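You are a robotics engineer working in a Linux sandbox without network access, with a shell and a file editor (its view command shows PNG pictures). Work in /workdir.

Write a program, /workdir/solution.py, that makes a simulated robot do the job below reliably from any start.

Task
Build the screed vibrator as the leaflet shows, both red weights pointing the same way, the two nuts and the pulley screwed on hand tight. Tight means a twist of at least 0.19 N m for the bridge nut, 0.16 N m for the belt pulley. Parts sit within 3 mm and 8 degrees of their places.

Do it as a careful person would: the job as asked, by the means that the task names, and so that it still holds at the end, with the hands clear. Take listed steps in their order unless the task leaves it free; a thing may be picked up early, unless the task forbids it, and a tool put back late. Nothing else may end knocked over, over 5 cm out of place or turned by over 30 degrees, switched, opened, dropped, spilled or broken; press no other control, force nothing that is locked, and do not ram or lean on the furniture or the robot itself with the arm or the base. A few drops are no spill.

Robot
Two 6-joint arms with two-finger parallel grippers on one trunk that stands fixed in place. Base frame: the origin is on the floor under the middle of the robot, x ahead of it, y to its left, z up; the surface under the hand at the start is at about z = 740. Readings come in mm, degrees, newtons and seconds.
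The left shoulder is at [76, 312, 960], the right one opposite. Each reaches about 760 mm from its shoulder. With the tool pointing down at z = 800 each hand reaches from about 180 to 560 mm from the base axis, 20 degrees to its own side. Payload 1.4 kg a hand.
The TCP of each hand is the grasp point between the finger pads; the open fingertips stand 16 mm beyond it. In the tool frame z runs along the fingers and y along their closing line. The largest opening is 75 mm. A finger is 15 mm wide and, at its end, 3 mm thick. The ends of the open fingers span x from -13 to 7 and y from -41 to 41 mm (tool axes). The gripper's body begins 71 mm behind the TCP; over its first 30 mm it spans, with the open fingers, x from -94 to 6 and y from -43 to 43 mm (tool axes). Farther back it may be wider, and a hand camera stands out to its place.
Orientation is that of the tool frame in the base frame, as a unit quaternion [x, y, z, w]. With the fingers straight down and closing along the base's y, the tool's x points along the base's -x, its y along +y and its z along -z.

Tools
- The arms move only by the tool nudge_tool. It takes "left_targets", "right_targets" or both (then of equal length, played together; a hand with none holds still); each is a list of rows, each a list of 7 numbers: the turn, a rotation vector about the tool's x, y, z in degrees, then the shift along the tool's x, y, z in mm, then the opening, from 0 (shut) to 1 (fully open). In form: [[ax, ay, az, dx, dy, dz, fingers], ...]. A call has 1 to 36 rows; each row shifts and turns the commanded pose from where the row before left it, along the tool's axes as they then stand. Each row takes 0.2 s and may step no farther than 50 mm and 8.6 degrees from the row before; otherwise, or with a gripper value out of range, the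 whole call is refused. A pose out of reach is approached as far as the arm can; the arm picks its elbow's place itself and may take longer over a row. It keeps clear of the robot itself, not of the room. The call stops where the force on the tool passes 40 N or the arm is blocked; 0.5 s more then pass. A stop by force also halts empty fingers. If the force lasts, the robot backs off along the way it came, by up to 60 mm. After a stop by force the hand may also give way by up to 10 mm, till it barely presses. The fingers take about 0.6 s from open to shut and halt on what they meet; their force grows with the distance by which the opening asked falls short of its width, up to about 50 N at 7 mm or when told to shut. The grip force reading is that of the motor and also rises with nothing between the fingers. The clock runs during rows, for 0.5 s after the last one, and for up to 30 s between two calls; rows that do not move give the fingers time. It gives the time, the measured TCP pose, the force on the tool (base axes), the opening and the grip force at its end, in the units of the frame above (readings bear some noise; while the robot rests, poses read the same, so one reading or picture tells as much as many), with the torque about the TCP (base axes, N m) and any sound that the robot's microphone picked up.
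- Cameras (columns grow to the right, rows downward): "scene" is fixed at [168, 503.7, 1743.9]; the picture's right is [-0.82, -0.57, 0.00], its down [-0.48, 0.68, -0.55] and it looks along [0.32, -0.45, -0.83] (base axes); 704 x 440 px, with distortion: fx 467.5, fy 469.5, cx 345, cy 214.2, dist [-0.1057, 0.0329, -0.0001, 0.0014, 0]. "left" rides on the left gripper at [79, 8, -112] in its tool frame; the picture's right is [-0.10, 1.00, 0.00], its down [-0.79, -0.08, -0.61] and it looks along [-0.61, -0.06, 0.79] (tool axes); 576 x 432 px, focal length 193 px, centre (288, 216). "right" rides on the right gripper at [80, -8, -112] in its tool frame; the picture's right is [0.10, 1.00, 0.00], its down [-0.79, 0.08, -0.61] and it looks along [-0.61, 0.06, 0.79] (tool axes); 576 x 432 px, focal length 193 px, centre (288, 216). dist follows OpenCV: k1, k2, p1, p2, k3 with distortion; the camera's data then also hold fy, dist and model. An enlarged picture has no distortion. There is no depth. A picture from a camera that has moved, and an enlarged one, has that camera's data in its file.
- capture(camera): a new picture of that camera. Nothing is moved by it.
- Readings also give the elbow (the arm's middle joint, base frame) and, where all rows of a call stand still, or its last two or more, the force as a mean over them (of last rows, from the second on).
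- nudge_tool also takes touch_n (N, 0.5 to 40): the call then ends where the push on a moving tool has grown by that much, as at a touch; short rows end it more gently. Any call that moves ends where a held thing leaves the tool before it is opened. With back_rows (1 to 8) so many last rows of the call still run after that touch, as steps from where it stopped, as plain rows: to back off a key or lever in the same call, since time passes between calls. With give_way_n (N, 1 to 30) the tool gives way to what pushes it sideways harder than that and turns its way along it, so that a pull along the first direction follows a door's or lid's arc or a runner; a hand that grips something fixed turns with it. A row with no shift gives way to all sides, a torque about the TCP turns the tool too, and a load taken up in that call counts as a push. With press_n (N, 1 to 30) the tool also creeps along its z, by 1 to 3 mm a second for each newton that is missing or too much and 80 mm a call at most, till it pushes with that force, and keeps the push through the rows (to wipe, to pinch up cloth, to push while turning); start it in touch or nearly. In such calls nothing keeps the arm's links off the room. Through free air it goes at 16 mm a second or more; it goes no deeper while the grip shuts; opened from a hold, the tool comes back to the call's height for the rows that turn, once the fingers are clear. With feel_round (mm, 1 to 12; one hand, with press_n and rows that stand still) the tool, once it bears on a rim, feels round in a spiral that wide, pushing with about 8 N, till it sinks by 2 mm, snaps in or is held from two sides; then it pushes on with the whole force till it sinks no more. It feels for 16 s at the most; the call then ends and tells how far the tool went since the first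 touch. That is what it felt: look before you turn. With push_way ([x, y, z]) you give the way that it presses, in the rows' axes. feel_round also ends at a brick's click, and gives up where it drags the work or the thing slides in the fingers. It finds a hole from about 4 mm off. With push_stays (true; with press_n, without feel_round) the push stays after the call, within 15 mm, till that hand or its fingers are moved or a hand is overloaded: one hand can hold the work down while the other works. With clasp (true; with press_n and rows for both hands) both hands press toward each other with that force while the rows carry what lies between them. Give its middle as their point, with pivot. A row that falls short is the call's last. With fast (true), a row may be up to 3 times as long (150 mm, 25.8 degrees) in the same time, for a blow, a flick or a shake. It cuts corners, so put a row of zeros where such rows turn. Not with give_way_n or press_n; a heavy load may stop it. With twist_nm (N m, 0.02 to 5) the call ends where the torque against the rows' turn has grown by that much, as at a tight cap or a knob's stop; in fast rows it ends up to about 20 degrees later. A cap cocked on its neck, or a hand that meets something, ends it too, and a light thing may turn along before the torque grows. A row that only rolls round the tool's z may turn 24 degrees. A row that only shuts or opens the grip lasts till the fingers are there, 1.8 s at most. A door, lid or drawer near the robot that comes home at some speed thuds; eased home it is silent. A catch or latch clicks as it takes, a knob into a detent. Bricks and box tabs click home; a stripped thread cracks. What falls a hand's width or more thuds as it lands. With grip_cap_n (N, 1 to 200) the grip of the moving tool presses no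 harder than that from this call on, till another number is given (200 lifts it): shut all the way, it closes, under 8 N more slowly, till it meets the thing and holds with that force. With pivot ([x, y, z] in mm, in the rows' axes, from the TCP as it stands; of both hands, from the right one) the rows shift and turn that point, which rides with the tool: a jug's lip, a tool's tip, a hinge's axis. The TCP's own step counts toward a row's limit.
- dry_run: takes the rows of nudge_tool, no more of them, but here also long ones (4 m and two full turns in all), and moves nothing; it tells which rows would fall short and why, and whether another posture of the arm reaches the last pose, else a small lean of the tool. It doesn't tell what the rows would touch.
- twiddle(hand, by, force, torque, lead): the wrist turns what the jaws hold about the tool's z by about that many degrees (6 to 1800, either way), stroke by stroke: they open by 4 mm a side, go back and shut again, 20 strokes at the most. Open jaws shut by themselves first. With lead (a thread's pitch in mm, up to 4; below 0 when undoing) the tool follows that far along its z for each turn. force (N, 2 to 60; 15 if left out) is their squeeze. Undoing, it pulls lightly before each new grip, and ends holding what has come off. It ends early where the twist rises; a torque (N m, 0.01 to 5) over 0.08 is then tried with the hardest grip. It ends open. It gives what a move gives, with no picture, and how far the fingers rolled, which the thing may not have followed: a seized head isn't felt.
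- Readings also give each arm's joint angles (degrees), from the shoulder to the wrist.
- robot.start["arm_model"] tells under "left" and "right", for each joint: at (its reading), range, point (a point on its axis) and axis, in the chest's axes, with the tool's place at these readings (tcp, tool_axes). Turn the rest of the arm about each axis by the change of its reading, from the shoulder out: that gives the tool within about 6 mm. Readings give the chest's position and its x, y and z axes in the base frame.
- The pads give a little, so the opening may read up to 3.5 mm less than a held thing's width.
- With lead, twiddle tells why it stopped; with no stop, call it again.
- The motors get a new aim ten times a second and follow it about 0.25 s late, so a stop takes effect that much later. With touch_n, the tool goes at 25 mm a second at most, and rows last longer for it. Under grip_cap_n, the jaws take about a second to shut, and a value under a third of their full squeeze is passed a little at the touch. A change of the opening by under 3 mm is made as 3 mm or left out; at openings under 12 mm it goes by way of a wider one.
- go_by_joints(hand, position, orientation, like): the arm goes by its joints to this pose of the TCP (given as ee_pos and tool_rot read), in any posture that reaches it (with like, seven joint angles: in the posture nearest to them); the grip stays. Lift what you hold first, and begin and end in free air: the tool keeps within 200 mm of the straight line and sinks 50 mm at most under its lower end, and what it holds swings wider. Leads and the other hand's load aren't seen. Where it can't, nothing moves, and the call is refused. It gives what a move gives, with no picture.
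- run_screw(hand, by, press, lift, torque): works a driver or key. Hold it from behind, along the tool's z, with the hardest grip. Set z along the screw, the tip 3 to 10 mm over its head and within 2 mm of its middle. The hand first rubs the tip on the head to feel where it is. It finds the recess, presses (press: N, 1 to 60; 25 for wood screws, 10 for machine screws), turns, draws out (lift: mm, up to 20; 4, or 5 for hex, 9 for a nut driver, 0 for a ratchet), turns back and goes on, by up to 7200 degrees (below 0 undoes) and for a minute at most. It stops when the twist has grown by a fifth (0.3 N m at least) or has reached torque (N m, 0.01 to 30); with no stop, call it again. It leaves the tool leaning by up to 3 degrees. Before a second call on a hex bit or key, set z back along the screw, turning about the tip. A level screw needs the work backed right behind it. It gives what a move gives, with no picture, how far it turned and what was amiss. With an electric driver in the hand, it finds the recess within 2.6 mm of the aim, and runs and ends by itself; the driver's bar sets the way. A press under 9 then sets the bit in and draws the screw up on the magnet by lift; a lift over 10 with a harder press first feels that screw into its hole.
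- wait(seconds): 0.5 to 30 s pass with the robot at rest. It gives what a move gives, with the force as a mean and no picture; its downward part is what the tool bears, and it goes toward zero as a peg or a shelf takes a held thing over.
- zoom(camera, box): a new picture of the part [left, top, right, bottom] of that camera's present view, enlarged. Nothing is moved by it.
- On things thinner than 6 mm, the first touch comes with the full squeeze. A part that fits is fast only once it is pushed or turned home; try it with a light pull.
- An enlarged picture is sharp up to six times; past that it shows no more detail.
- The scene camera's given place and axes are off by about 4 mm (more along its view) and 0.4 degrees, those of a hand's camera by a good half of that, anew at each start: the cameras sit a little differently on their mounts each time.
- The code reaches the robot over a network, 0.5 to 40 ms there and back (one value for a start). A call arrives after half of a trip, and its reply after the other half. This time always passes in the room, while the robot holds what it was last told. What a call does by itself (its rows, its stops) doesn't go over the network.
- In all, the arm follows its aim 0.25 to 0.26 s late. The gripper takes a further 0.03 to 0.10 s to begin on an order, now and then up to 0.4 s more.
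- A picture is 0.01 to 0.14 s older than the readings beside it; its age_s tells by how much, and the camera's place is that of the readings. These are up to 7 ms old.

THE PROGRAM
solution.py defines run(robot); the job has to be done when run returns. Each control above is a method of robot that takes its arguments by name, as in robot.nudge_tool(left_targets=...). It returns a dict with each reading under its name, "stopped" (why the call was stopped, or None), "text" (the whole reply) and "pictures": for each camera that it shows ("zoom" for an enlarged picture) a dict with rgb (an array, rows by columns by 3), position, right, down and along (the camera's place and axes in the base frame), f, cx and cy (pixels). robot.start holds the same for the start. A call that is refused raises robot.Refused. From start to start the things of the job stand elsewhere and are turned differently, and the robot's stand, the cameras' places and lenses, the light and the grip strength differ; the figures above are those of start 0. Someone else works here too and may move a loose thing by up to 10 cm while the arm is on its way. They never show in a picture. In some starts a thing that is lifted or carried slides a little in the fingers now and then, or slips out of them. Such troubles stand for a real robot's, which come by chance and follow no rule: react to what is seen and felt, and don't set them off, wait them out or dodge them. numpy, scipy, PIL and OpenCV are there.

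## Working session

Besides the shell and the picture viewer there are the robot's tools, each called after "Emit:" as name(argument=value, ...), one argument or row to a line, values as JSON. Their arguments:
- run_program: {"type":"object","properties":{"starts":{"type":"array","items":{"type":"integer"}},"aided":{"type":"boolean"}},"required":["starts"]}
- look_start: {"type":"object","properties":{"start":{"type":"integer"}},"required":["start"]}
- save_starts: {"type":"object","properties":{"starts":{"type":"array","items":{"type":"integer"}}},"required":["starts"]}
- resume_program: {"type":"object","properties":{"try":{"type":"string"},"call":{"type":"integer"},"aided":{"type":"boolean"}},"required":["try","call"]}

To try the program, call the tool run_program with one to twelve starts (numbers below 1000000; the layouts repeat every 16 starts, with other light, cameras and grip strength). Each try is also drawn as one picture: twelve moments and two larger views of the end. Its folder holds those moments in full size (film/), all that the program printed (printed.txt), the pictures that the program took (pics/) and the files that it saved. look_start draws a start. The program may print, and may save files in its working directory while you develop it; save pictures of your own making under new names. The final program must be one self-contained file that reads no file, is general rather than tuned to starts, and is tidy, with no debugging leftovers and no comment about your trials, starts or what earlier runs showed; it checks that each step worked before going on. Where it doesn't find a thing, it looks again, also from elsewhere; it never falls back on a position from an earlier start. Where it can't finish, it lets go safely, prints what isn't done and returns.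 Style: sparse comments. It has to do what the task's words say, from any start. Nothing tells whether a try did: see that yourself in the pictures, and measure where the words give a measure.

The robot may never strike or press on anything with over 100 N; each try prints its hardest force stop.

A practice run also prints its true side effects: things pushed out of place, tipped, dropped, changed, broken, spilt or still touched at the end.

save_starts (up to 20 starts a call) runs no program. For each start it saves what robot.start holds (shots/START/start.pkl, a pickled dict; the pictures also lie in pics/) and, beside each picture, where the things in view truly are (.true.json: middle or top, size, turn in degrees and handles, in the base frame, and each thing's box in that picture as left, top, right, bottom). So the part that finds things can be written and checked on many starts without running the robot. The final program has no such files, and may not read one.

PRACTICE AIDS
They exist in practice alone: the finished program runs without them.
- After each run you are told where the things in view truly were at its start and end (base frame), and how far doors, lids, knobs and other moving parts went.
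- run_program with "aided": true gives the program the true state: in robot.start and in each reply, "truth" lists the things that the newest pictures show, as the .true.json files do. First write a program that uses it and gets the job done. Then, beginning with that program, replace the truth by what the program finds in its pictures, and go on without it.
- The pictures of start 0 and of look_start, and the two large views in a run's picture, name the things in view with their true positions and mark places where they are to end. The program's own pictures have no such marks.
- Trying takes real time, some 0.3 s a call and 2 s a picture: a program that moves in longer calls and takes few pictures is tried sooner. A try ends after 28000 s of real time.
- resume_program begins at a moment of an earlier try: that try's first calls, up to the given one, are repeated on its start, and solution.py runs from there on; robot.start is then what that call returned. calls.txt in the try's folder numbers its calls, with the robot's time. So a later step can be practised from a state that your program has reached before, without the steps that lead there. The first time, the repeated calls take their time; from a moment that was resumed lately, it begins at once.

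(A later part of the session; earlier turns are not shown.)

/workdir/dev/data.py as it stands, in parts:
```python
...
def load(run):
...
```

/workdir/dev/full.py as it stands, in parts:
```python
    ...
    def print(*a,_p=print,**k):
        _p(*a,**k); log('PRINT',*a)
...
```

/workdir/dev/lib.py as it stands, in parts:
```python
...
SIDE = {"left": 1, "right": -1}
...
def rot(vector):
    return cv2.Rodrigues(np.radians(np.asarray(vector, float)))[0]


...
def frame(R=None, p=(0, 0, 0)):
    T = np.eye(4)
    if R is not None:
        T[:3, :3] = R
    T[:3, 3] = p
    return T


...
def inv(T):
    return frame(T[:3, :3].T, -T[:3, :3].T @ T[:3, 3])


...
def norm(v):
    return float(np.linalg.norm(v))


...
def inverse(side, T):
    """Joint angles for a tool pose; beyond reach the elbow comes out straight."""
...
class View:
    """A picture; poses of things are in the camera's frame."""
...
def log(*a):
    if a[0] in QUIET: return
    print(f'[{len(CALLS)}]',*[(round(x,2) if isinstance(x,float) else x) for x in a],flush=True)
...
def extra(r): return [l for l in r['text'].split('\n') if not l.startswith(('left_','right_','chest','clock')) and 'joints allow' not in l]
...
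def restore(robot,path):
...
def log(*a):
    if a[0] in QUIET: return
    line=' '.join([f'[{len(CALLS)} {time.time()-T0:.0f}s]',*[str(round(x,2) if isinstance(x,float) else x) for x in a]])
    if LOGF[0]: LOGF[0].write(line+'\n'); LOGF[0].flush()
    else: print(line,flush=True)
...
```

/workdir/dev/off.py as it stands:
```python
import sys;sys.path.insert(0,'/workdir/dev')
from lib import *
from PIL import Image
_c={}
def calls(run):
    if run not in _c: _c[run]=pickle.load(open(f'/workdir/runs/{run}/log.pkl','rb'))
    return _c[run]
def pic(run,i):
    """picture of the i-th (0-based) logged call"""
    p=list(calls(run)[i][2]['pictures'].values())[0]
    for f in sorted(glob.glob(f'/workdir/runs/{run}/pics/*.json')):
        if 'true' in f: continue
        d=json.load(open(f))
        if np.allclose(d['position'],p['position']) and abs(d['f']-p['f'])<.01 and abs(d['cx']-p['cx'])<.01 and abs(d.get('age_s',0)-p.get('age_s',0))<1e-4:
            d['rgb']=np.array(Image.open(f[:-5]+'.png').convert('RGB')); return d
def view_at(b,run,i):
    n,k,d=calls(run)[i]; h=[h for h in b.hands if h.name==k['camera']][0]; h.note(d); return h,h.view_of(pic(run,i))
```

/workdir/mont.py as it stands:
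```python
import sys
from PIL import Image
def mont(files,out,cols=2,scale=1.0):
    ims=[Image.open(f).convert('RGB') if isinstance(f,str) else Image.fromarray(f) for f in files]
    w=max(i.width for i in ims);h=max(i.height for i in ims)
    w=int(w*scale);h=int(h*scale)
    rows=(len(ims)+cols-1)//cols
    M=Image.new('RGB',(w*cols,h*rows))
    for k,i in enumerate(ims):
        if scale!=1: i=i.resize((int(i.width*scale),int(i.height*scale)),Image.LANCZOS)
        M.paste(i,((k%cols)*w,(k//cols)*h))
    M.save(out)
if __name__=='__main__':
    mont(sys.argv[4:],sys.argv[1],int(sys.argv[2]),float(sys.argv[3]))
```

```bash
cd /workdir; for s in 3 8; do echo == $s; grep "shaft \|sink\|gauge\|PRINT\|press" runs/046_start$s/log.txt | grep -v "sight\|held\|plan\|blob" | cut -c1-150 | head -62; done
```

```text
== 3
[73 92s] PRINT c0 73
[110 121s] sink lower bearing 0 3.72 [-0.37 -0.39  4.86] [0.02 0.09 0.12]
[115 126s] gauge lower bearing 0.76 1.0 [0.89 0.61 4.65] [ 0.54 -0.33 -0.  ]
[126 134s] press 5.6 [-0.2   0.95 34.76] [1.5 0.1 6.1]
[127 136s] press 12.6 [-3.07  0.08 28.84] [-0.4  0.2 10.7]
[128 137s] press 19.6 [-3.96  0.29 25.8 ] [ 1.8  0.1 18. ]
[129 139s] press 28.0 [-7.74 -1.17 21.9 ] [ 1.5  0.6 25.7]
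[130 141s] press 28.0 [-8.04 -0.9  20.91] [ 0.1 -0.8 27. ]
[135 147s] gauge lower bearing 0.79 1.0 [-0.47 -0.35  0.17] [-0.47  0.57  0.  ]
[135 147s] PRINT c1 135
[167 171s] sink shaft 0 -1.84 [-0.51 -0.33 -0.86] [-0.01 -0.02 -0.47]
[172 177s] shaft 0.84 0.83 [-0.36  0.18 -0.42] [-0.04  0.02  0.13] top [-0.33  0.24] yaw 83.8
[173 177s] gauge shaft 0.8 1.0 [-0.02 -0.46 -1.32] [ 0.01  0.13 -0.15]
[173 177s] PRINT c2 173
[191 192s] shaft 0.78 0.5 [-0.41  0.92 -0.29] [0.49 0.15 0.48] top [-0.16  0.11] yaw 84.13
[215 218s] sink lower weight 0 -1.65 [-0.59  1.17 -0.01] [-0.24 -0.5   0.25]
[220 223s] shaft 0.83 0.74 [-0.01 -1.14 -0.4 ] [-0.84  0.02  0.  ] top [0.02 0.25] yaw 84.13
[221 223s] gauge lower weight 0.94 0.64 [-0.1  -0.91  0.88] [ 1.65 -0.21 -0.14]
[221 223s] PRINT c3 221
[239 236s] shaft 0.77 0.75 [-0.04  0.25 -0.15] [-0.09 -0.02 -0.  ] top [-0.07  0.39] yaw 84.13
[254 250s] sink spacer 0 30.59 [ 1.22  2.04 31.56] [ 0.85 -0.12 -0.15]
[256 252s] sink spacer 3 31.56 [-0.06 -1.09 24.  ] [-0.4   0.39  2.51]
[263 264s] sink spacer -6 -0.41 [0.22 0.63 0.42] [ 0.3   0.2  -2.92]
[268 270s] shaft 0.83 0.67 [-0.07  0.25 -0.19] [-0.11 -0.09 -0.  ] top [-0.21  0.43] yaw 84.13
[269 270s] gauge spacer 0.69 0.6 [ 0.38  0.47 -0.98] [ 0.38 -0.52 -0.  ]
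[269 270s] PRINT c4 269
[310 304s] shaft 0.28 0.05 [1.45 0.69 0.02] [-3.06 -5.02  0.01] top [-6.86  5.76] yaw 84.27
[324 317s] sink upper weight 0 18.68 [ 1.16  1.87 19.8 ] [ 0.69  0.22 -0.22]
[326 320s] sink upper weight 4 19.8 [ 2.34 -3.39 13.7 ] [-0.12 -0.42  3.65]
[332 333s] sink upper weight -8 -1.15 [ 0.78  0.26 -0.5 ] [ 0.94 -0.02 -3.57]
[337 339s] shaft 0.87 0.47 [-0.59 -1.12  0.05] [-1.43 -0.13  0.  ] top [-0.81  1.25] yaw 84.13
[338 340s] gauge upper weight 0.95 0.82 [-0.74 -0.86 -0.19] [ 0.47 -0.29 -0.  ]
[338 340s] PRINT c5 338
[358 357s] shaft 0.83 0.49 [-0.33 -0.52 -0.12] [-1.31  0.11 -0.  ] top [-0.15  1.65] yaw 84.13
[375 378s] sink upper bearing 0 18.88 [ 1.05  0.51 18.09] [-0.08 -1.19  0.21]
[380 384s] shaft 0.68 0.33 [ 0.06  0.4  -0.02] [ 0.06 -0.04 -0.  ] top [-0.01  0.3 ] yaw 84.13
[381 385s] gauge upper bearing 0.73 0.98 [ 0.48 -0.45 17.88] [ 0.79 -0.44 -0.  ]
[393 400s] press 5.6 [  2.62   0.47 114.94] [-1.6 -1.4  3.7]
[394 403s] press 12.6 [  1.8    0.24 113.  ] [-0.1 -0.6 11. ]
[395 406s] press 19.6 [  0.26  -0.1  110.71] [-2.4  0.  17.5]
[396 409s] press 28.0 [ -3.14  -0.94 105.18] [-0.9 -0.4 24.6]
[397 412s] press 28.0 [-4.89 -1.11 91.32] [ 1.2  0.9 23.7]
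[402 421s] shaft 0.46 0.28 [-0.99  0.99  0.03] [0.04 0.14 0.  ] top [-0.76  0.92] yaw 84.13
[403 421s] gauge upper bearing 0.84 0.82 [ 0.48  0.48 -1.18] [ 0.19 -0.17  0.  ]
[403 421s] PRINT c6 403
[416 430s] PRINT bridge: the bridge slipped out
[459 474s] sink bridge 0 -0.47 [0.58 0.7  0.33] [ 0.47  0.29 -0.22]
[464 479s] gauge bridge 0.96 0.84 [ 1.01 -0.13  1.39] [-0.58 -0.26 -0.1 ]
[464 479s] PRINT c7 464
[468 488s] PRINT first nut: the nut is not where it was
[520 541s] sink first nut 0 11.4 [ 0.11  0.32 11.66] [ 0.51 -0.64 -0.43]
[525 547s] gauge first nut 1.0 1.0 [ 0.92 -0.18 12.28] [ 0.05 -0.27  1.48]
[528 549s] gauge first nut 0.88 1.0 [ 0.91 -0.08 12.27] [ 0.17 -0.34 -0.44]
[537 557s] gauge first nut 0.97 1.0 [ 0.05  0.   11.72] [-0.08 -0.01  0.57]
[546 564s] gauge first nut 0.97 1.0 [ 0.5  -0.45 11.07] [ 0.06  0.04 -0.29]
[553 571s] gauge first nut 0.95 1.0 [-0.43  0.18 10.95] [-0.03  0.26  0.76]
[562 580s] gauge first nut 0.95 1.0 [-0.08  0.5  10.52] [-0.08  0.1  -0.7 ]
[569 587s] gauge first nut 0.97 1.0 [-0.44 -0.01  9.92] [0.01 0.1  2.2 ]
[576 595s] gauge first nut 0.95 1.0 [-0.47 -0.4   9.37] [-0.12  0.08 -2.15]
[585 604s] gauge first nut 0.98 1.0 [0.46 0.43 9.93] [ 0.1  -0.04  1.51]
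[592 611s] gauge first nut 0.96 1.0 [-0.34  0.53  9.47] [ 0.15  0.15 -1.25]
[601 620s] gauge first nut 0.96 1.0 [-0.02  0.19  8.85] [-0.02  0.14  1.09]
== 8
[77 106s] PRINT c0 77
[113 139s] sink lower bearing 0 4.26 [ 0.05 -0.26  5.1 ] [ 0.04 -0.56  0.17]
[118 144s] gauge lower bearing 0.27 1.0 [-0.23  0.83  9.59] [10.76 10.72 -0.  ]
[118 144s] PRINT lower bearing: the lower bearing is not seen at its place
[126 153s] gauge lower bearing 0.78 1.0 [ 0.08 -1.03  5.42] [-0.51  0.25 -0.  ]
[141 170s] press 5.6 [-1.17 -0.82 35.34] [-2.7  1.6  5.7]
[142 171s] press 12.6 [-3.41  2.16 30.01] [-6.8  3.7 12.2]
[143 172s] press 19.6 [-4.97  2.37 26.95] [-1.   1.1 19.3]
[144 174s] press 28.0 [-9.5   5.58 18.71] [ 0.5 -1.  25.9]
[145 176s] press 28.0 [-9.47  5.78 18.12] [ 1.  -0.2 27.8]
[150 182s] gauge lower bearing 0.8 1.0 [ 0.01 -0.08 -0.32] [0.09 0.36 0.  ]
[150 182s] PRINT c1 150
[193 219s] sink shaft 0 -1.69 [ 0.62  0.17 -0.75] [ 0.14 -0.23 -0.01]
[198 224s] shaft 0.89 0.86 [-0.06 -0.37 -0.35] [-0.05  0.01 -0.17] top [-0.04 -0.28] yaw -30.15
[199 225s] gauge shaft 0.84 1.0 [ 0.84 -0.37 -1.4 ] [-0.    0.05  0.2 ]
[199 225s] PRINT c2 199
[225 244s] shaft 0.67 0.29 [-1.35 -1.11  0.01] [-1.33  2.6   0.23] top [2.96 1.11] yaw -29.75
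[255 278s] sink lower weight 0 -1.17 [0.48 1.87 0.13] [0.6  0.45 0.32]
[260 284s] shaft 0.83 0.74 [-0.31 -0.3  -0.32] [-0.03  0.05  0.  ] top [-0.23 -0.26] yaw -29.75
[261 284s] gauge lower weight 0.77 0.64 [ 0.03 -1.06  1.96] [ 1.46 -0.06 -0.53]
[274 301s] press 2.4 [ 0.66 -0.66 54.32] [-1.3 -0.9  2.9]
[275 304s] press 5.4 [ 0.61 -0.64 53.53] [0.6 0.7 4.7]
[276 307s] press 8.4 [-0.16 -0.64 52.73] [0.1 0.6 8. ]
[277 309s] press 12.0 [-1.03 -0.58 51.66] [-1.9 -1.1 10.8]
[278 311s] press 12.0 [-1.23 -0.18 51.66] [-1.2 -0.8 11.4]
[283 319s] shaft 0.72 0.75 [-0.29 -0.39 -0.32] [-0.11  0.2   0.  ] top [ 0.03 -0.21] yaw -29.75
[284 319s] gauge lower weight 0.62 0.65 [ 0.2  -0.02  0.75] [ 0.92 -0.89  2.07]
[284 319s] PRINT c3 284
[305 337s] shaft 0.83 0.77 [-0.26 -0.27 -0.2 ] [-0.05 -0.05  0.  ] top [-0.34 -0.18] yaw -29.74
[324 357s] sink spacer 0 31.44 [ 1.23 -1.58 32.52] [-0.45 -1.06  0.07]
[326 359s] sink spacer 3 32.52 [ 1.04 -1.64 32.62] [-0.75 -1.05  2.66]
[328 362s] sink spacer -6 32.62 [ 0.71 -1.17 32.61] [-0.15 -0.99 -3.34]
[330 364s] sink spacer 6 32.61 [ 1.46 -0.86 32.63] [-0.45 -1.14  2.34]
[335 371s] shaft 0.85 0.76 [ 1.28 -0.05 -0.12] [ 0.26 -1.    0.01] top [-0.37 -0.48] yaw -29.74
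[351 393s] sink spacer 0 -1.56 [-0.06 -0.01 -0.2 ] [ 0.06 -0.78  0.03]
[356 400s] shaft 0.84 0.67 [ 0.21 -0.1  -0.37] [ 0.02 -0.15  0.01] top [-0.03 -0.14] yaw -29.73
[357 401s] gauge spacer 0.74 0.6 [ 0.45 -0.53 -0.45] [ 0.1  -0.69  0.  ]
[357 401s] PRINT c4 357
[407 444s] shaft 0.78 0.04 [-1.66 -0.51  0.  ] [-0.12  1.4   0.  ] top [ 0.66 -0.31] yaw -29.73
[426 468s] sink upper weight 0 -1.86 [ 0.5   1.37 -0.36] [0.59 0.23 0.36]
[431 474s] shaft 0.85 0.46 [ 1.28  0.83 -0.06] [ 1.22 -1.49 -0.  ] top [-1.19 -1.19] yaw -29.75
[432 475s] gauge upper weight 0.71 0.83 [-0.13 -0.41  0.95] [ 1.55  0.53 -0.86]
[432 475s] PRINT c5 432
[435 477s] PRINT upper bearing: there is no room to take the bearing
[449 488s] PRINT upper bearing: the bearing is not where it was
[477 506s] shaft 0.86 0.53 [ 1.15 -0.51 -0.07] [ 0.32 -1.43  0.  ] top [-1.23 -1.04] yaw -29.75
[494 529s] sink upper bearing 0 15.82 [ 1.55  1.19 16.4 ] [ 0.07 -0.9   0.41]
[499 535s] shaft 0.84 0.31 [ 1.64 -0.06 -0.08] [-0.03 -1.2   0.  ] top [-0.34 -0.01] yaw -29.75
[500 535s] gauge upper bearing 0.78 0.98 [ 0.5  -0.43 16.72] [-0.   -0.95 -0.  ]
[515 550s] press 5.6 [  1.34  -0.71 115.91] [ 2.5 -1.4  5. ]
[516 553s] press 12.6 [  1.19   0.23 112.06] [ 1.3 -1.2 10.6]
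[517 556s] press 19.6 [ -0.54   2.5  109.47] [-0.1 -1.7 19. ]
[518 558s] press 28.0 [  6.57  -1.87 100.97] [ 7.9 -4.8  1.1]
[519 561s] press 28.0 [-3.46  5.94 86.27] [ 2.9 -2.  26.8]
[524 571s] shaft 0.43 0.28 [-1.52  0.63  0.08] [ 1.35 -0.61 -0.01] top [-2.52 -1.6 ] yaw -29.76
[525 572s] gauge upper bearing 0.8 0.81 [ 0.76 -0.5  -0.85] [-0.35 -1.01  0.  ]
[525 572s] PRINT c6 525
[560 614s] sink bridge 0 8.16 [-0.46  0.1   8.78] [ 0.02  0.43 -0.25]
[562 617s] sink bridge 0.6 8.78 [-0.98 -0.35  8.92] [-0.06  0.39  0.18]
[564 620s] sink bridge -1.2 8.92 [-0.47  0.59  9.02] [ 0.17  0.59 -0.56]
[566 623s] sink bridge 1.2 9.02 [-0.28  0.19  8.57] [0.1  0.49 0.06]
[588 657s] sink bridge 0 6.87 [0.07 1.32 8.46] [ 0.89  1.48 -0.15]
```

```bash
cd /workdir; awk -F'[][ ]' '$2>=745 && $2<=800' runs/046_start3/log.txt | grep -v "orient\|aim" | cut -c1-150; echo ....; grep -n -B9 -A4 "fingers missed" runs/046_start3/log.txt | cut -c1-150; echo ...; awk -F'[][ ]' '$2>=1076' runs/046_start3/log.txt | grep -v "orient\|aim\|sight\|held" | cut -c1-175
```

```text
[749 771s] gauge first nut 0.94 1.0 [-0.5   0.4   1.77] [ 0.23  0.15 -0.03]
[751 778s] stroke first nut 60.14 59.45 False torque 0.05 [1.9 0.6 0.4] 22.9
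[758 782s] gauge first nut 0.84 1.0 [ 0.9  -0.04  2.62] [-0.02 -0.46  0.22]
[760 786s] stroke first nut 61.0 60.25 False torque 0.08 [-5.1 -1.3 -0.5] 23.1
[765 790s] gauge first nut 0.94 1.0 [ 0.13 -0.    1.07] [-0.03  0.01 -0.32]
[767 795s] stroke first nut 60.64 60.12 False torque 0.07 [5.  1.6 1.4] 22.9
[772 799s] gauge first nut 0.93 1.0 [ 0.42 -0.46  0.99] [-0.04 -0.04 -0.35]
[774 806s] stroke first nut 60.29 59.43 False torque 0.08 [-8.2 -1.8 -0.1] 23.1
[779 809s] gauge first nut 0.9 1.0 [0.43 0.17 0.59] [-0.03 -0.01 -0.22]
[781 817s] stroke first nut 61.03 60.55 False torque 0.06 [2.1 0.9 1.2] 23.1
[786 821s] gauge first nut 0.92 1.0 [0.01 0.42 0.39] [ 0.1   0.08 -0.76]
[788 828s] stroke first nut 59.76 59.34 False torque 0.01 [1.2 0.9 2.7] 23.1
[793 832s] gauge first nut 0.93 1.0 [-0.44  0.44 -0.02] [0.11 0.13 0.67]
[796 837s] stroke first nut 60.08 6.33 True torque 0.38 [3.9 0.  1.2] 23.1
[799 842s] PRINT c8 799
[799 842s] DONE 8 first nut
[799 842s] plan nut [725.17 223.18] left move 35.31 gap 7.0 tilt 48.0 to [315.   0.] 0.0
....
578-[1034 1125s] orient 0.73 0.05 [-0.15  0.8  -0.06] [0.09 0.15 0.08]
579-[1034 1125s] aim [ 1.43 -0.56  1.76] [-0.08 -0.42 -0.06]
580-[1036 1126s] orient 0.73 0.05 [-0.19  0.5  -0.13] [0.14 0.23 0.13]
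581-[1036 1126s] aim [-0.48 -0.27 -3.95] [ 0.03  0.34 -0.11]
582-[1038 1127s] orient 0.73 0.06 [-0.34  0.33 -0.63] [0.11 0.18 0.16]
583-[1038 1127s] aim [-1.94 -0.8  -4.4 ] [-0.19  0.59 -0.05]
584-[1040 1128s] orient 0.68 0.05 [ 0.19  0.37 -0.15] [-0.13  0.11 -0.07]
585-[1040 1128s] aim [1.56 1.47 4.5 ] [ 0.04  0.16 -0.08]
586-[1041 1129s] gauge second nut 0.73 1.0 [ 0.52 -0.56  0.69] [0.84 0.8  2.22]
587:[1042 1131s] PRINT second nut: the fingers missed the second nut
588-[1047 1138s] orient 0.78 0.16 [ 2.06  2.78 -0.22] [ 0.35 -0.08  0.18]
589-[1049 1140s] orient 0.58 0.23 [12.1  10.1   5.51] [ 0.48  0.61 -0.06]
590-[1050 1140s] gauge second nut 0.08 1.0 [-0.99  0.01  9.54] [0.   0.02 4.98]
591-[1052 1142s] orient 0.34 0.08 [-11.98  -8.14  -6.22] [-0.04 -0.09  2.  ]
...
[1076 1165s] PRINT c9 1076
[1076 1165s] DONE 9 second nut
[1076 1165s] plan pulley [ 363.32 -135.16] right fit 22.66 gap 7.0 tilt 22.0 to [ 513.16 -106.94] 120
[1085 1170s] grip error [-0.23 -0.59 -0.56] [ 0.18 -0.03  0.08]
[1103 1196s] sink pulley 0 4.17 [0.29 0.16 5.46] [-0.11 -0.27 -0.11]
[1104 1204s] stroke pulley 120 118.49 False torque 0.09 [0.4 1.2 1.1] 55.4
[1108 1209s] gauge pulley 0.79 1.0 [-0.09  0.14  5.18] [-0.02  0.13  0.  ]
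[1111 1211s] gauge pulley 0.8 1.0 [ 0.21 -0.24  4.99] [-0.08  0.01 -0.  ]
[1112 1211s] weights 264 0.79 7550
[1114 1224s] stroke pulley 120 118.78 False torque 0.09 [-1.9 -0.9  0.3] 55.4
[1121 1230s] gauge pulley 0.78 1.0 [ 0.   -0.17  4.64] [-0.07 -0.06  0.  ]
[1122 1231s] weights 264 0.85 7672
[1124 1244s] stroke pulley 120 118.92 False torque 0.05 [-2.8 -1.1  0. ] 55.2
[1129 1249s] gauge pulley 0.78 1.0 [ 0.02 -0.09  4.14] [ 0.08 -0.06  0.  ]
[1130 1250s] weights 264 0.82 7469
[1132 1261s] stroke pulley 120 118.7 False torque 0.09 [-2.2 -0.9  0.3] 55.2
[1139 1267s] gauge pulley 0.79 1.0 [-0.1   0.31  3.86] [-0.03  0.14  0.  ]
[1140 1267s] weights 261 0.83 7381
[1142 1279s] stroke pulley 120 118.39 False torque 0.06 [0.2 0.7 1.5] 55.2
[1149 1286s] gauge pulley 0.77 1.0 [-0.14 -0.27  3.24] [-0.08 -0.1   0.  ]
[1150 1286s] weights 261 0.84 7455
[1152 1298s] stroke pulley 120 118.62 False torque 0.06 [-1.4  0.2  0.9] 55.4
[1157 1303s] gauge pulley 0.77 1.0 [-0.03 -0.26  2.91] [ 0.05  0.09 -0.  ]
[1158 1304s] weights 261 0.82 7314
[1160 1318s] stroke pulley 120 118.64 False torque 0.03 [-3.6 -2.8  0.3] 55.4
[1165 1323s] gauge pulley 0.77 1.0 [-0.14  0.12  2.16] [-0.03  0.04  0.  ]
[1166 1323s] weights 261 0.84 7366
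[1168 1337s] stroke pulley 120 118.76 False torque 0.1 [-9.8 -4.8  1. ] 55.2
[1177 1346s] gauge pulley 0.78 1.0 [-0.   -0.13  1.47] [ 0.02 -0.1  -0.  ]
[1178 1346s] weights 261 0.83 7374
[1180 1360s] stroke pulley 120 118.86 False torque 0.06 [-2.5 -1.1  0.4] 55.2
[1185 1365s] gauge pulley 0.78 1.0 [0.41 0.17 1.34] [0.04 0.   0.  ]
[1186 1366s] weights 258 0.86 7018
[1188 1376s] stroke pulley 120 118.63 False torque 0.2 [-10.2  -4.6  -0.1] 55.2
[1193 1382s] gauge pulley 0.77 1.0 [-0.23  0.33  0.62] [ 0.05  0.2  -0.  ]
[1194 1382s] weights 261 0.83 7327
[1196 1395s] stroke pulley 120 118.53 False torque 0.09 [0.8 0.  0.7] 55.2
[1201 1400s] gauge pulley 0.78 1.0 [-0.11 -0.19  0.39] [-0.08 -0.01 -0.  ]
[1202 1401s] weights 258 0.84 7075
[1204 1413s] stroke pulley 120 118.49 False torque 0.13 [-3.8 -2.   0.8] 55.2
[1209 1419s] gauge pulley 0.77 1.0 [ 0.17 -0.03 -0.21] [ 0.06 -0.03  0.  ]
[1210 1419s] weights 258 0.84 7185
[1212 1440s] stroke pulley 120 118.23 False torque 0.18 [-9.2 -3.7  0.3] 55.2
[1221 1450s] gauge pulley 0.77 1.0 [-0.04  0.2  -1.69] [-0.33 -0.27 -0.  ]
[1222 1450s] weights 138 0.72 14990
[1224 1458s] stopped right out of reach
[1225 1460s] stopped right out of reach
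[1226 1464s] stopped right out of reach
[1227 1468s] stroke pulley 55 2.55 True torque 0.1 [9.8 3.3 9.5] 55.2
[1228 1471s] stopped right out of reach
[1231 1486s] stopped right out of reach
[1232 1489s] stopped right out of reach
[1232 1489s] PRINT pulley: the arm was stopped
[1235 1508s] stopped right out of reach
[1236 1513s] stopped right out of reach
[1236 1513s] PRINT pulley: the arm was stopped on its way
[1239 1530s] stopped right out of reach
[1240 1534s] stopped right out of reach
[1240 1534s] PRINT pulley: the arm was stopped on its way
[1243 1548s] stopped right out of reach
[1244 1552s] stopped right out of reach
[1244 1552s] PRINT pulley: the arm was stopped on its way
[1247 1566s] stopped right out of reach
[1248 1571s] stopped right out of reach
[1248 1571s] PRINT pulley: the arm was stopped on its way
[1251 1580s] stopped right out of reach
[1254 1585s] stopped right out of reach
[1256 1587s] gauge pulley 0.74 0.71 [-0.48 -0.78 -0.62] [-0.13  0.06  0.  ]
[1265 1600s] gauge pulley 0.76 1.0 [ 0.1  -0.29 -0.18] [-0.05  0.03 -0.  ]
[1266 1600s] weights 126 0.9 5160
[1268 1618s] stroke pulley 120 119.32 False torque 0.12 [-0.8 -1.   0.4] 55.2
[1277 1631s] gauge pulley 0.78 1.0 [-0.12 -0.44 -0.31] [-0.08 -0.02 -0.  ]
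[1278 1631s] weights 12 0.76 3861
[1281 1645s] stopped right stopped in row 6 (right hand): the arm was blocked; the commanded pose is now the measured one
[1282 1659s] stroke pulley 55 50.99 False torque 0.36 [  6.2 -19.3  21.3] 55.2
[1293 1682s] gauge pulley 0.78 1.0 [ 0.16 -0.46 -0.26] [-0.09 -0.05  0.  ]
[1294 1682s] weights 336 0.93 15981
[1297 1694s] stopped right stopped in row 6 (right hand): the arm was blocked; the commanded pose is now the measured one
[1298 1708s] stroke pulley 55 50.82 False torque 0.37 [  6.8 -18.1  20.9] 55.2
[1307 1728s] gauge pulley 0.78 1.0 [ 0.33 -0.17  0.  ] [ 0.05  0.01 -0.  ]
[1308 1728s] weights 294 0.89 20620
[1310 1736s] stroke pulley 24 22.55 False torque 0.09 [ 3.9 -0.4  2.7] 55.4
[1315 1745s] gauge pulley 0.78 1.0 [ 0.57  0.09 -0.22] [ 0.03 -0.06  0.  ]
[1316 1745s] weights 270 0.88 19443
[1317 1746s] PRINT c10 1317
[1317 1746s] DONE 10 pulley
[1318 1749s] PRINT time 1749
```

```bash
cd /workdir; ls runs/046_start8/k | grep "^011[5-9]"; ls runs/046_start3/k | grep -c .; python3 mont.py v/m.png 3 0.55 runs/046_start8/k/0117_orient.jpg runs/046_start8/k/0118_gauge.jpg runs/046_start8/k/0284_gauge.jpg $(ls runs/046_start3/k/*weights.jpg | sed -n '2p;12p;16p')
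```

```text
0117_orient.jpg
0118_gauge.jpg
449
```

View /workdir/v/m.png

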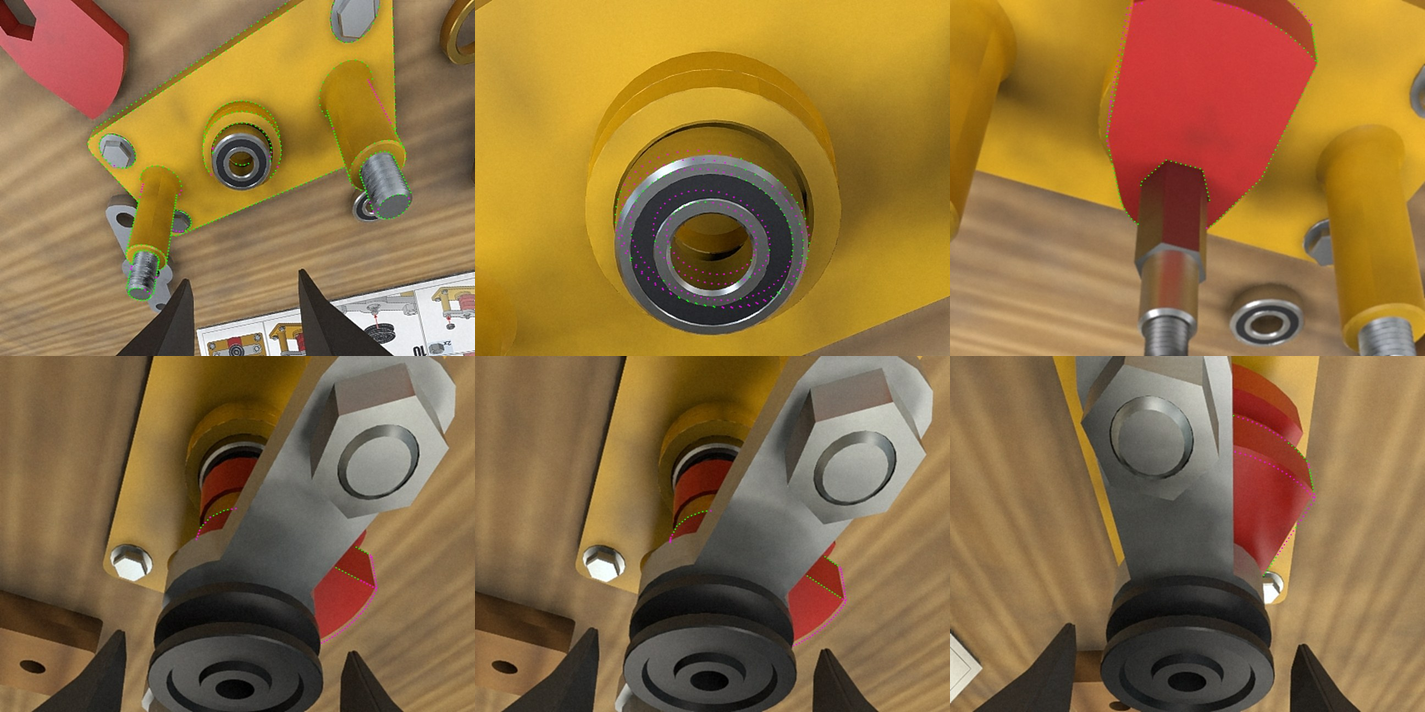

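```bash
cd /workdir; awk -F'[][ ]' '$2>=108 && $2<=126' runs/046_start8/log.txt | cut -c1-150; cat > dev/c.py <<'EOF'
from off import *
run,a,b=sys.argv[1],int(sys.argv[2]),int(sys.argv[3])
for i,(n,k,d) in enumerate(calls(run)[a-1:b],a):
    h=k.get('camera') or ('left' if 'left_targets' in k else 'right')
    rows=k.get(h+'_targets',[])
    q=d.get(h+'_joint angles') or d.get(h+'_joint_angles')
    print(i,n[:5],h[0],len(rows),np.sum(rows,0)[:6].round(1) if rows else '',d[h+'_ee_pos'],q and q[:2]+q[2:],d.get(h+'_ft_force'),round(d['real'],1),[e[:150] for e in extra(d) if n!='zoom'][:2] if len(sys.argv)>4 else '')
EOF
cd dev; python3 c.py 046_start8 115 118; python3 c.py 046_start3 1223 1236 v | cut -c1-420
```

```text
[108 134s] orient 0.83 0.65 [0.16 0.14 0.17] [-0.02 -0.03  0.  ]
[108 134s] aim [0.6  0.55 0.94] [ 0.13  0.08 -0.06]
[109 135s] held bearing 0.77 0.96 [-0.04  0.05  0.02] [0.13 0.02 0.  ] 38.8
[113 139s] orient 0.84 0.61 [-0.49  0.56 -0.76] [0.06 0.1  0.02]
[113 139s] sink lower bearing 0 4.26 [ 0.05 -0.26  5.1 ] [ 0.04 -0.56  0.17]
[117 143s] orient 0.9 0.84 [-2.46  2.58 -3.34] [0.4  0.53 0.04]
[118 144s] gauge lower bearing 0.27 1.0 [-0.23  0.83  9.59] [10.76 10.72 -0.  ]
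[118 144s] PRINT lower bearing: the lower bearing is not seen at its place
[124 152s] orient 0.82 0.87 [0.14 0.04 0.01] [0.04 0.   0.07]
[125 152s] orient 0.8 0.87 [ 0.01 -0.03 -0.03] [-0.01  0.02 -0.02]
[126 153s] gauge lower bearing 0.78 1.0 [ 0.08 -1.03  5.42] [-0.51  0.25 -0.  ]
115 nudge l 2 [0. 0. 0. 0. 0. 0.] [517.7, 3.3, 781.6] [33.9, 64.9, 0.0, 50.1, 45.6, 95.8, 10.8] [1.6, 0.1, 0.6] 0.6 
116 nudge l 15 [  0.    0.    0.  -36.8   3.1 -98.8] [516.6, 4.2, 883.8] [33.9, 67.3, 0.0, 21.9, 72.0, 95.8, 10.7] [5.6, -3.5, 1.0] 1.5 
1223 nudge r 2 [0. 0. 0. 0. 0. 0.] [520.4, -101.5, 874.8] [20.5, 55.7, 0.0, 45.8, 75.3, 66.9, -86.3] [-4.1, -1.0, 0.1] 3.8 ['stops so far: 1']
1224 nudge r 6 [-21.3   3.4  10.3  24.5  82.8  40.3] [515.6, -102.4, 872.1] [20.6, 55.1, 0.0, 47.5, 75.1, 67.1, -86.7] [11.2, 4.3, 10.8] 3.9 ['right hand out of reach, approached as far as the arm can: row 4 (row 4: joint 4 at its end (1 is at the shoulder); short by 8.0 mm and 3.0 degrees)', 'stops so far: 1']
1225 nudge r 10 [-41.5   7.   20.8  47.9 148.8  77. ] [513.7, -102.1, 871.4] [20.8, 53.7, 0.0, 50.3, 73.2, 67.1, -86.4] [16.0, 5.8, 11.7] 2.5 ['right hand out of reach, approached as far as the arm can: row 1 (row 1: joint 4 at its end (1 is at the shoulder); short by 10.0 mm and 3.0 degrees)', 'stops so far: 1']
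1226 nudge r 20 [-27.1 -10.4  61.4 -40.9 163.1 121.7] [512.7, -102.6, 870.4] [20.8, 53.0, 0.0, 51.7, 72.2, 67.1, -86.3] [13.2, 4.6, 10.9] 3.0 ['right hand out of reach, approached as far as the arm can: row 1 (row 1: joint 4 at its end (1 is at the shoulder); short by 25.0 mm and 7.0 degrees)', 'stops so far: 1']
1227 nudge r 3 [ 1.1 -0.   2.8 -0.5  0.1  0.1] [513.5, -101.9, 871.4] [20.8, 52.5, 0.0, 52.4, 71.0, 67.1, -83.7] [9.8, 3.3, 9.5] 4.2 ['stops so far: 1']
1228 nudge r 6 [-17.1   3.    8.   21.5  67.5  33.6] [511.1, -102.7, 869.2] [20.8, 51.4, 0.0, 55.1, 69.1, 67.2, -83.1] [14.5, 4.5, 12.6] 3.4 ['right hand out of reach, approached as far as the arm can: row 2 (row 2: joint 4 at its end (1 is at the shoulder); short by 16.0 mm and 4.0 degrees)', 'stops so far: 1']
1229 nudge r 6 [0. 0. 0. 0. 0. 0.] [511.1, -102.6, 869.1] [20.8, 51.4, 0.0, 55.1, 69.1, 67.2, -83.1] [13.0, 3.6, 11.8] 6.9 ['stops so far: 1']
1230 nudge r 2 [0. 0. 0. 0. 0. 0.] [504.5, -105.8, 860.5] [20.8, 51.7, 0.0, 56.4, 69.4, 67.5, -82.9] [7.1, 2.1, 7.0] 4.4 ['stops so far: 1']
1231 nudge r 2 [-2.6  0.6 -1.7  1.6  7.  -2.2] [504.8, -106.5, 855.5] [20.9, 52.0, 0.0, 56.9, 68.7, 67.9, -83.4] [8.8, 2.8, 6.7] 3.2 ['right hand out of reach, approached as far as the arm can: row 1 (row 1: joint 4 at its end (1 is at the shoulder); short by 5.0 mm and 3.0 degrees)', 'stops so far: 1']
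1232 nudge r 7 [  1.1  -1.   -2.4  -5.8 -15.7 -15. ] [504.9, -106.7, 853.3] [20.9, 52.2, 0.0, 57.1, 68.4, 67.9, -83.4] [6.6, 1.5, 5.4] 3.4 ['right hand out of reach, approached as far as the arm can: row 1 (row 1: joint 4 at its end (1 is at the shoulder); short by 10.0 mm and 1.0 degrees)', 'stops so far: 1']
1233 nudge r 6 [0. 0. 0. 0. 0. 0.] [504.9, -106.8, 853.3] [20.9, 52.2, 0.0, 57.1, 68.4, 67.9, -83.4] [7.3, 2.0, 5.1] 11.0 ['stops so far: 1']
1234 nudge r 2 [0. 0. 0. 0. 0. 0.] [504.9, -106.8, 853.3] [20.9, 52.2, 0.0, 57.1, 68.4, 67.9, -83.4] [6.7, 1.9, 5.1] 4.1 ['stops so far: 1']
1235 nudge r 8 [  0.    0.    0.  -20.5   0.9 -52.6] [504.8, -106.8, 853.6] [20.9, 52.1, 0.0, 57.1, 68.4, 67.9, -83.4] [6.5, 1.6, 3.2] 3.7 ['right hand out of reach, approached as far as the arm can: row 1 (row 1: joint 4 at its end (1 is at the shoulder); short by 5.0 mm and 0.0 degrees)', 'stops so far: 1']
1236 nudge r 4 [  4.5  -0.9   6.8 -23.2 -15.5 -50.5] [504.9, -106.7, 853.8] [20.9, 52.6, 0.0, 56.2, 69.1, 67.8, -83.2] [5.5, 2.5, 3.5] 4.7 ['right hand out of reach, approached as far as the arm can: row 1 (row 1: joint 4 at its end (1 is at the shoulder); short by 26.0 mm and 3.0 degrees)', 'stops so far: 1']Traceback (most recent call last):
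  File "/workdir/dev/c.py", line 7, in <module>
    print(i,n[:5],h[0],len(rows),np.sum(rows,0)[:6].round(1) if rows else '',d[h+'_ee_pos'],q and q[:2]+q[2:],d.get(h+'_ft_force'),round(d['real'],1),[e[:150] for e in extra(d) if n!='zoom'][:2] if len(sys.argv)>4 else '')
                                                                             ~^^^^^^^^^^^^^
KeyError: 'left_ee_pos'
```

```bash
cd /workdir/dev; cat > t13.py <<'EOF'
from off import *
import re
st=pickle.load(open('/workdir/shots/0/start.pkl','rb')); print([(j['range']) for j in st['arm_model']['right']['joints']] if 'joints' in st['arm_model']['right'] else st['arm_model']['right'])
def track(run):
    C=calls(run); s0=pickle.load(open(f'/workdir/shots/{int(run.split("start")[1])}/start.pkl','rb'))
    P=lambda d,h: frame(Rotation.from_quat(d[h+'_tool_rot']).as_matrix(),d[h+'_ee_pos'])
    cmd={h:P(s0,h) for h in SIDE}; out=[]
    for n,k,d in C:
        h=k.get('camera') or ('left' if 'left_targets' in k else 'right')
        for r in k.get(h+'_targets',[]): cmd[h]=cmd[h]@frame(rot(r[:3]),r[3:6])
        if d.get('stopped'): cmd[h]=P(d,h)
        out.append((n,h,cmd[h],View(dict(d['pictures']['zoom'],rgb=np.zeros((4,4,3),np.uint8))).told if n=='zoom' else P(d,h),k,d))
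    return out
if __name__=='__main__':
    run='046_start3'; T=track(run)
    aims=[int(l[1:].split()[0]) for l in open(f'/workdir/runs/{run}/log.txt') if '] aim' in l]
    for i in aims:
        if 1010<i<1041 or 100<i<170:
            n,h,c,r,k,d=T[i-2]; s=SIDE[h]; print(i,len(k[h+'_targets']),inverse(s,c).round(1),(inverse(s,c)-inverse(s,r)).round(2),(c-r)[:3,3].round(1))
    print(T[116][5].keys(), T[116][5]['text'][:300])
EOF
python3 t13.py
```

```text
{'at': [41.06, 11.57, 0.0, 80.58, 87.45, 90.05, 40.94], 'range': [[-148.0, 173.0], [-88.0, 118.0], [0.0, 0.0], [2.0, 175.0], [-88.0, 88.0], [2.0, 178.0], [-118.0, 118.0]], 'point': [[60.0, -300.0, -40.9], [75.1, -286.8, 0.0], [75.1, -286.8, 0.0], [115.0, -252.1, 258.6], [301.3, -89.8, 309.4], [331.5, -63.5, 235.7], [301.9, -89.3, 200.1]], 'axis': [[0.0, 0.0, 1.0], [-0.6568, 0.7541, 0.0], [0.0, 0.0, 0.0], [-0.6568, 0.7541, 0.0], [-0.6568, 0.7541, 0.0], [-0.754, -0.6568, -0.0069], [0.0058, 0.0039, -1.0]], 'slides': [False, False, False, False, False, False, False], 'tcp': [258.7, -88.9, 68.8], 'tool_axes': [[-1.0, -0.002, -0.0058], [-0.002, 1.0, 0.0039], [0.0058, 0.0039, -1.0]]}
101 5 [ 24.2  37.8 104.1  -0.7   1.1   6. ] [-0.18 -0.06  0.37 -1.13 -0.56 -0.  ] [1.8 0.9 0.8]
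103 6 [ 23.8  37.7 104.   -1.1   0.6   5.8] [-0.26  0.38 -0.27 -0.52 -0.43 -0.04] [ 2.8  0.1 -0.6]
105 5 [ 23.7  38.1 103.5  -0.6   0.7   5.7] [-0.22  0.34 -0.28 -0.47 -0.24 -0.01] [ 2.9 -0.1 -0.3]
119 11 [23.3 49.1 75.4 33.2 -0.3  5.2] [-0.3   0.44  0.17 -0.15 -0.4  -0.12] [-0.7 -2.  -4.4]
121 5 [23.5 48.9 76.9 31.9 -0.3  5.1] [-0.22  0.29 -0.04 -0.14 -0.34 -0.06] [ 0.4 -0.9 -2.1]
123 6 [23.5 48.8 76.8 31.9 -0.3  5.1] [-0.14  0.24  0.05 -0.02 -0.29  0.07] [-0.7 -0.6 -2.3]
157 5 [23.6 41.1 78.2 34.  -1.5  1.7] [-0.2  -0.43 -0.34 -0.92 -0.36  0.1 ] [6.1 2.  6.5]
159 5 [23.2 41.1 78.3 33.6 -1.6  2. ] [-0.24 -0.37 -0.37 -0.67 -0.23 -0.01] [5.5 0.8 5.9]
161 6 [23.3 41.2 78.3 33.9 -1.3  2. ] [-0.17 -0.66  0.25 -1.26 -0.08 -0.07] [5.2 0.8 5.7]
1012 6 [ 26.6  56.4  46.4  62.2 -26.5 -62.1] [ 0.09  0.64 -0.78  0.29  0.35  0.13] [ 0.9  0.3 -2.2]
1014 5 [ 26.8  56.8  46.6  62.1 -26.2 -62.2] [-0.02  0.4  -0.09 -0.16  0.16  0.  ] [ 0.6 -0.3 -3.2]
1021 6 [ 26.7  60.3  40.   68.2 -27.3 -68.8] [-0.03  0.02 -0.41  0.05  0.11  0.23] [1.4 0.  1.7]
1023 6 [ 26.3  59.4  40.8  67.9 -28.  -69. ] [-0.1   0.18 -0.57  0.17 -0.39  0.09] [0.9 0.7 1.4]
1032 7 [ 26.6  51.9  55.1  53.7 -25.4 -52.4] [-0.16 -0.63  0.84 -0.78 -0.19  0.36] [ 0.6 -0.5  2. ]
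1034 6 [ 26.6  51.1  56.6  52.7 -25.2 -52.1] [-0.19 -0.84  0.84 -0.89  0.06  0.3 ] [ 1.9 -1.1  3.8]
1036 6 [ 26.5  50.9  56.6  52.7 -24.9 -52.2] [-0.26 -0.55  1.17 -1.26 -0.1   0.4 ] [ 1.6 -1.4 -0.1]
1038 5 [ 26.5  50.9  57.2  52.1 -24.9 -52.2] [-0.21 -0.61  1.88 -1.56 -0.03  0.36] [-0.1 -2.  -3.1]
1040 5 [ 26.5  50.3  59.2  50.6 -24.9 -52.2] [-0.14 -0.8   1.27 -1.3  -0.01  0.47] [ 1.1 -0.7  1.6]
dict_keys(['stopped', 'text', '1.87 times; it has an f, cx and cy of its own', 'pictures', 'real']) 1.87 times; it has an f, cx and cy of its own
```

```bash
cd /workdir/dev; cat > t14.py <<'EOF'
from t13 import *
for run in ('046_start3','046_start8'):
    T=track(run); b=restore(None,f'/workdir/runs/{run}/c0.pkl'); M={h.name:h.mount for h in b.hands}; A=[];B=[]
    for i in range(1,len(T)):
        n,h,c,r,k,d=T[i]; p=T[i-1]
        if n=='zoom' and p[1]==h:
            e=norm((r@inv(M[h]))[:3,3]-(p[3]@inv(M[h]) if p[0]=='zoom' else p[3])[:3,3]); (B if p[0]=='zoom' else A).append((round(e,1),i+1))
    for X in (A,B): print(np.percentile([x[0] for x in X],[50,75,90,97,100]),sorted(X)[-12:])
    print([e for e in A+B if 116<e[1]<119])
EOF
python3 t14.py; cd ..; grep orient runs/046_start[038]/log.txt | awk '{print $4,$5}' | sort -n | awk '{a[int($1*20)]++} END{for(i=0;i<21;i++) if(a[i]) printf "%.2f:%d ",i/20,a[i]; print ""}'; sed -n '/^.25[6-9]/,/^.262/p' runs/046_start8/log.txt | cut -c1-130 | head; awk -F'[][ ]' '$2>=432 && $2<=452' runs/046_start8/log.txt | cut -c1-150
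```

```text
{'at': [41.06, 11.57, 0.0, 80.58, 87.45, 90.05, 40.94], 'range': [[-148.0, 173.0], [-88.0, 118.0], [0.0, 0.0], [2.0, 175.0], [-88.0, 88.0], [2.0, 178.0], [-118.0, 118.0]], 'point': [[60.0, -300.0, -40.9], [75.1, -286.8, 0.0], [75.1, -286.8, 0.0], [115.0, -252.1, 258.6], [301.3, -89.8, 309.4], [331.5, -63.5, 235.7], [301.9, -89.3, 200.1]], 'axis': [[0.0, 0.0, 1.0], [-0.6568, 0.7541, 0.0], [0.0, 0.0, 0.0], [-0.6568, 0.7541, 0.0], [-0.6568, 0.7541, 0.0], [-0.754, -0.6568, -0.0069], [0.0058, 0.0039, -1.0]], 'slides': [False, False, False, False, False, False, False], 'tcp': [258.7, -88.9, 68.8], 'tool_axes': [[-1.0, -0.002, -0.0058], [-0.002, 1.0, 0.0039], [0.0058, 0.0039, -1.0]]}
[0.4 0.6 0.7 0.8 1. ] [(0.8, 39), (0.8, 75), (0.8, 101), (0.8, 134), (0.8, 326), (0.8, 362), (0.8, 424), (0.8, 439), (0.8, 838), (0.9, 31), (0.9, 110), (1.0, 821)]
[0.1  0.2  0.4  0.62 2.1 ] [(0.5, 742), (0.5, 1111), (0.5, 1222), (0.5, 1266), (0.6, 592), (0.6, 980), (0.6, 1221), (0.7, 337), (0.8, 1055), (1.0, 719), (1.2, 338), (2.1, 1050)]
[(0.3, 117)]
[0.7 0.8 0.9 1.2 2. ] [(1.2, 692), (1.3, 15), (1.3, 440), (1.4, 17), (1.4, 403), (1.4, 508), (1.5, 1318), (1.6, 207), (1.6, 221), (1.7, 201), (1.9, 391), (2.0, 395)]
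[0.   0.1  0.3  1.23 3.9 ] [(0.3, 598), (0.3, 693), (0.3, 867), (0.3, 1022), (0.6, 334), (0.6, 335), (0.6, 767), (0.7, 782), (1.3, 799), (2.1, 1319), (2.5, 118), (3.9, 441)]
[(0.7, 117), (2.5, 118)]
0.15:1 0.20:1 0.30:1 0.40:2 0.55:3 0.60:8 0.65:56 0.70:153 0.75:240 0.80:159 0.85:144 0.90:11 
[259 283s] orient 0.87 0.75 [0.99 0.25 1.05] [ 0.01 -0.29  0.07]
[260 284s] shaft 0.83 0.74 [-0.31 -0.3  -0.32] [-0.03  0.05  0.  ] top [-0.23 -0.26] yaw -29.75
[261 284s] gauge lower weight 0.77 0.64 [ 0.03 -1.06  1.96] [ 1.46 -0.06 -0.53]
[264 291s] orient 0.8 0.73 [ 0.97 -0.93  0.45] [-0.01 -0.22 -0.15]
[266 292s] orient 0.75 0.71 [-0.19  0.01 -0.43] [-0.08 -0.08 -0.07]
[266 292s] aim [-3.01 -0.59 -4.12] [-0.17  0.49  0.12]
[268 294s] orient 0.75 0.71 [ 0.24 -0.22 -0.31] [-0.01  0.02  0.03]
[268 294s] aim [-0.25  1.18  0.11] [-0.05 -0.1   0.19]
[270 295s] orient 0.75 0.7 [-1.04  1.62  0.57] [ 0.07 -0.11  0.16]
[270 295s] aim [-1.12  0.05  0.48] [ 0.05 -0.07  0.23]
[432 475s] gauge upper weight 0.71 0.83 [-0.13 -0.41  0.95] [ 1.55  0.53 -0.86]
[432 475s] PRINT c5 432
[432 475s] DONE 5 upper weight
[432 475s] plan bearing [624.08  69.39] left fit 28.36 gap 7.0 tilt 29.0 to [523.34 -12.62] 0.0
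[434 477s] orient 0.8 0.38 [1.76 0.27 0.88] [-0.18 -0.27 -0.11]
[435 477s] sight bearing 13 0.79 1.0 [ 2.88 -0.63  0.37]
[435 477s] PRINT upper bearing: there is no room to take the bearing
[438 479s] plan bearing [624.08  69.39] left fit 27.15 gap 7.0 tilt 36.0 to [523.34 -12.62] 0.0
[440 481s] orient 0.19 0.66 [ -3.08 -13.85  -0.05] [ 0.15 -0.97 -0.83]
[441 481s] sight bearing 13 0.1 1.0 [11.37 -6.37  5.63]
[442 482s] sight bearing 40 0.66 1.0 [16.04 -4.44 15.49]
[449 488s] sight bearing 6 0.05 1.0 [-6.31  1.3   0.27]
[449 488s] PRINT upper bearing: the bearing is not where it was
[452 490s] plan bearing [640.12  64.95] left fit 27.64 gap 7.0 tilt 36.0 to [523.34 -12.62] 0.0
```

```bash
cd /workdir; K=runs/046_start8/k; python3 mont.py v/m.png 3 0.5 $K/0434_orient.jpg $K/0440_orient.jpg $K/0441_sight.jpg $K/0442_sight.jpg $K/0449_sight.jpg $K/0260_shaft.jpg; cd dev; cat > t15.py <<'EOF'
from t13 import *
run,a,b_=sys.argv[1],int(sys.argv[2]),int(sys.argv[3])
T=track(run); b=restore(None,f'/workdir/runs/{run}/c0.pkl'); M={h.name:h.mount for h in b.hands}
for i in range(a,b_+1):
    n,h,c,r,k,d=T[i-1]; s=SIDE[h]
    if n=='zoom': r=r@inv(M[h])
    print(i,n[:5],len(k.get(h+'_targets',[])),d.get('clock'),r[:3,3].round(1),inverse(s,r).round(1),(inverse(s,c)-inverse(s,r)).round(2),d['pictures']['zoom'].get('age_s') if n=='zoom' else d[h+'_ft_force'],d['stopped'] or '')
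EOF
sed -i 's/^st=pickle.*//' t13.py; python3 t15.py 046_start8 436 444;python3 t15.py 046_start8 115 119
```

```text
436 nudge 6 549.6 [614.3  85.9 805.4] [-21.8  73.6  28.9  50.8  -2.8  -0.7] [ 0.05  0.22 -0.56  0.31  0.13  0.02] [-0.2, 0.0, 0.1] 
437 nudge 2 550.8 [614.3  86.  805.5] [-21.8  74.1  27.9  51.4  -2.7  -0.7] [ 0.04 -0.23  0.4  -0.34  0.11  0.04] [-0.8, 1.2, -0.4] 
438 nudge 2 551.7 [612.3  87.  818.5] [-21.8  75.4  22.2  56.4  -2.7  -0.7] [ 0.02 -0.39  0.44 -0.8   0.11  0.06] [8.2, -3.9, -0.9] 
439 nudge 5 553.5 [618.6  83.9 810.2] [-19.7  61.5  54.4  29.9   9.8  17.4] [ 0.15  1.64 -1.87  2.12  0.3   0.56] [-15.2, 4.6, 0.1] 
440 zoom 0 None [617.4  83.8 809.9] [-19.8  61.5  54.4  30.2   9.8  17.5] [ 0.21  1.66 -1.87  1.82  0.3   0.48] 0.026 
441 zoom 0 None [614.1  84.8 807.9] [-19.8  61.5  54.5  30.9   9.7  17.5] [ 0.22  1.65 -1.97  1.08  0.31  0.49] 0.034 
442 zoom 0 None [614.3  84.8 808.2] [-19.8  61.5  54.5  30.9   9.7  17.5] [ 0.22  1.65 -1.93  1.06  0.31  0.49] 0.031 
443 nudge 2 555.0 [627.5  83.8 807.5] [-19.3  71.7  33.7  44.6  10.3  18.4] [ 0.05  0.3  -0.54 -0.01  0.07  0.29] [-15.6, 5.0, 0.3] 
444 nudge 1 555.8 [632.   80.3 813. ] [-19.6  70.8  34.7  42.7  10.   18.4] [ 0.21 -1.12  1.57 -1.13  0.18  0.04] [-14.1, 4.3, -0.8] 
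115 nudge 2 167.1 [517.7   3.3 781.6] [-33.8  64.9  50.1  45.6  -5.7 -10.7] [-0.12 -0.07  0.57 -0.21 -0.22 -0.08] [1.6, 0.1, 0.6] 
116 nudge 15 170.6 [516.6   4.2 883.8] [-33.9  67.   22.4  71.7  -5.9 -10.7] [-0.13 -0.14  0.04 -0.17 -0.09 -0.17] [5.6, -3.5, 1.0] 
117 zoom 0 None [516.5   3.6 883.7] [-33.9  67.8  20.8  72.6  -5.8 -10.7] [-0.09 -0.94  1.62 -1.03 -0.15 -0.1 ] 0.022 
118 zoom 0 None [515.2   4.6 881.8] [-33.9  67.5  21.9  72.3  -5.8 -10.7] [-0.11 -0.59  0.55 -0.74 -0.16 -0.12] 0.03 
119 nudge 6 172.8 [516.9   4.2 886.2] [-33.8  66.4  23.1  71.4  -5.7 -10.7] [-0.06  0.57 -0.61  0.34 -0.12  0.05] [1.6, -0.9, 0.9] 
```

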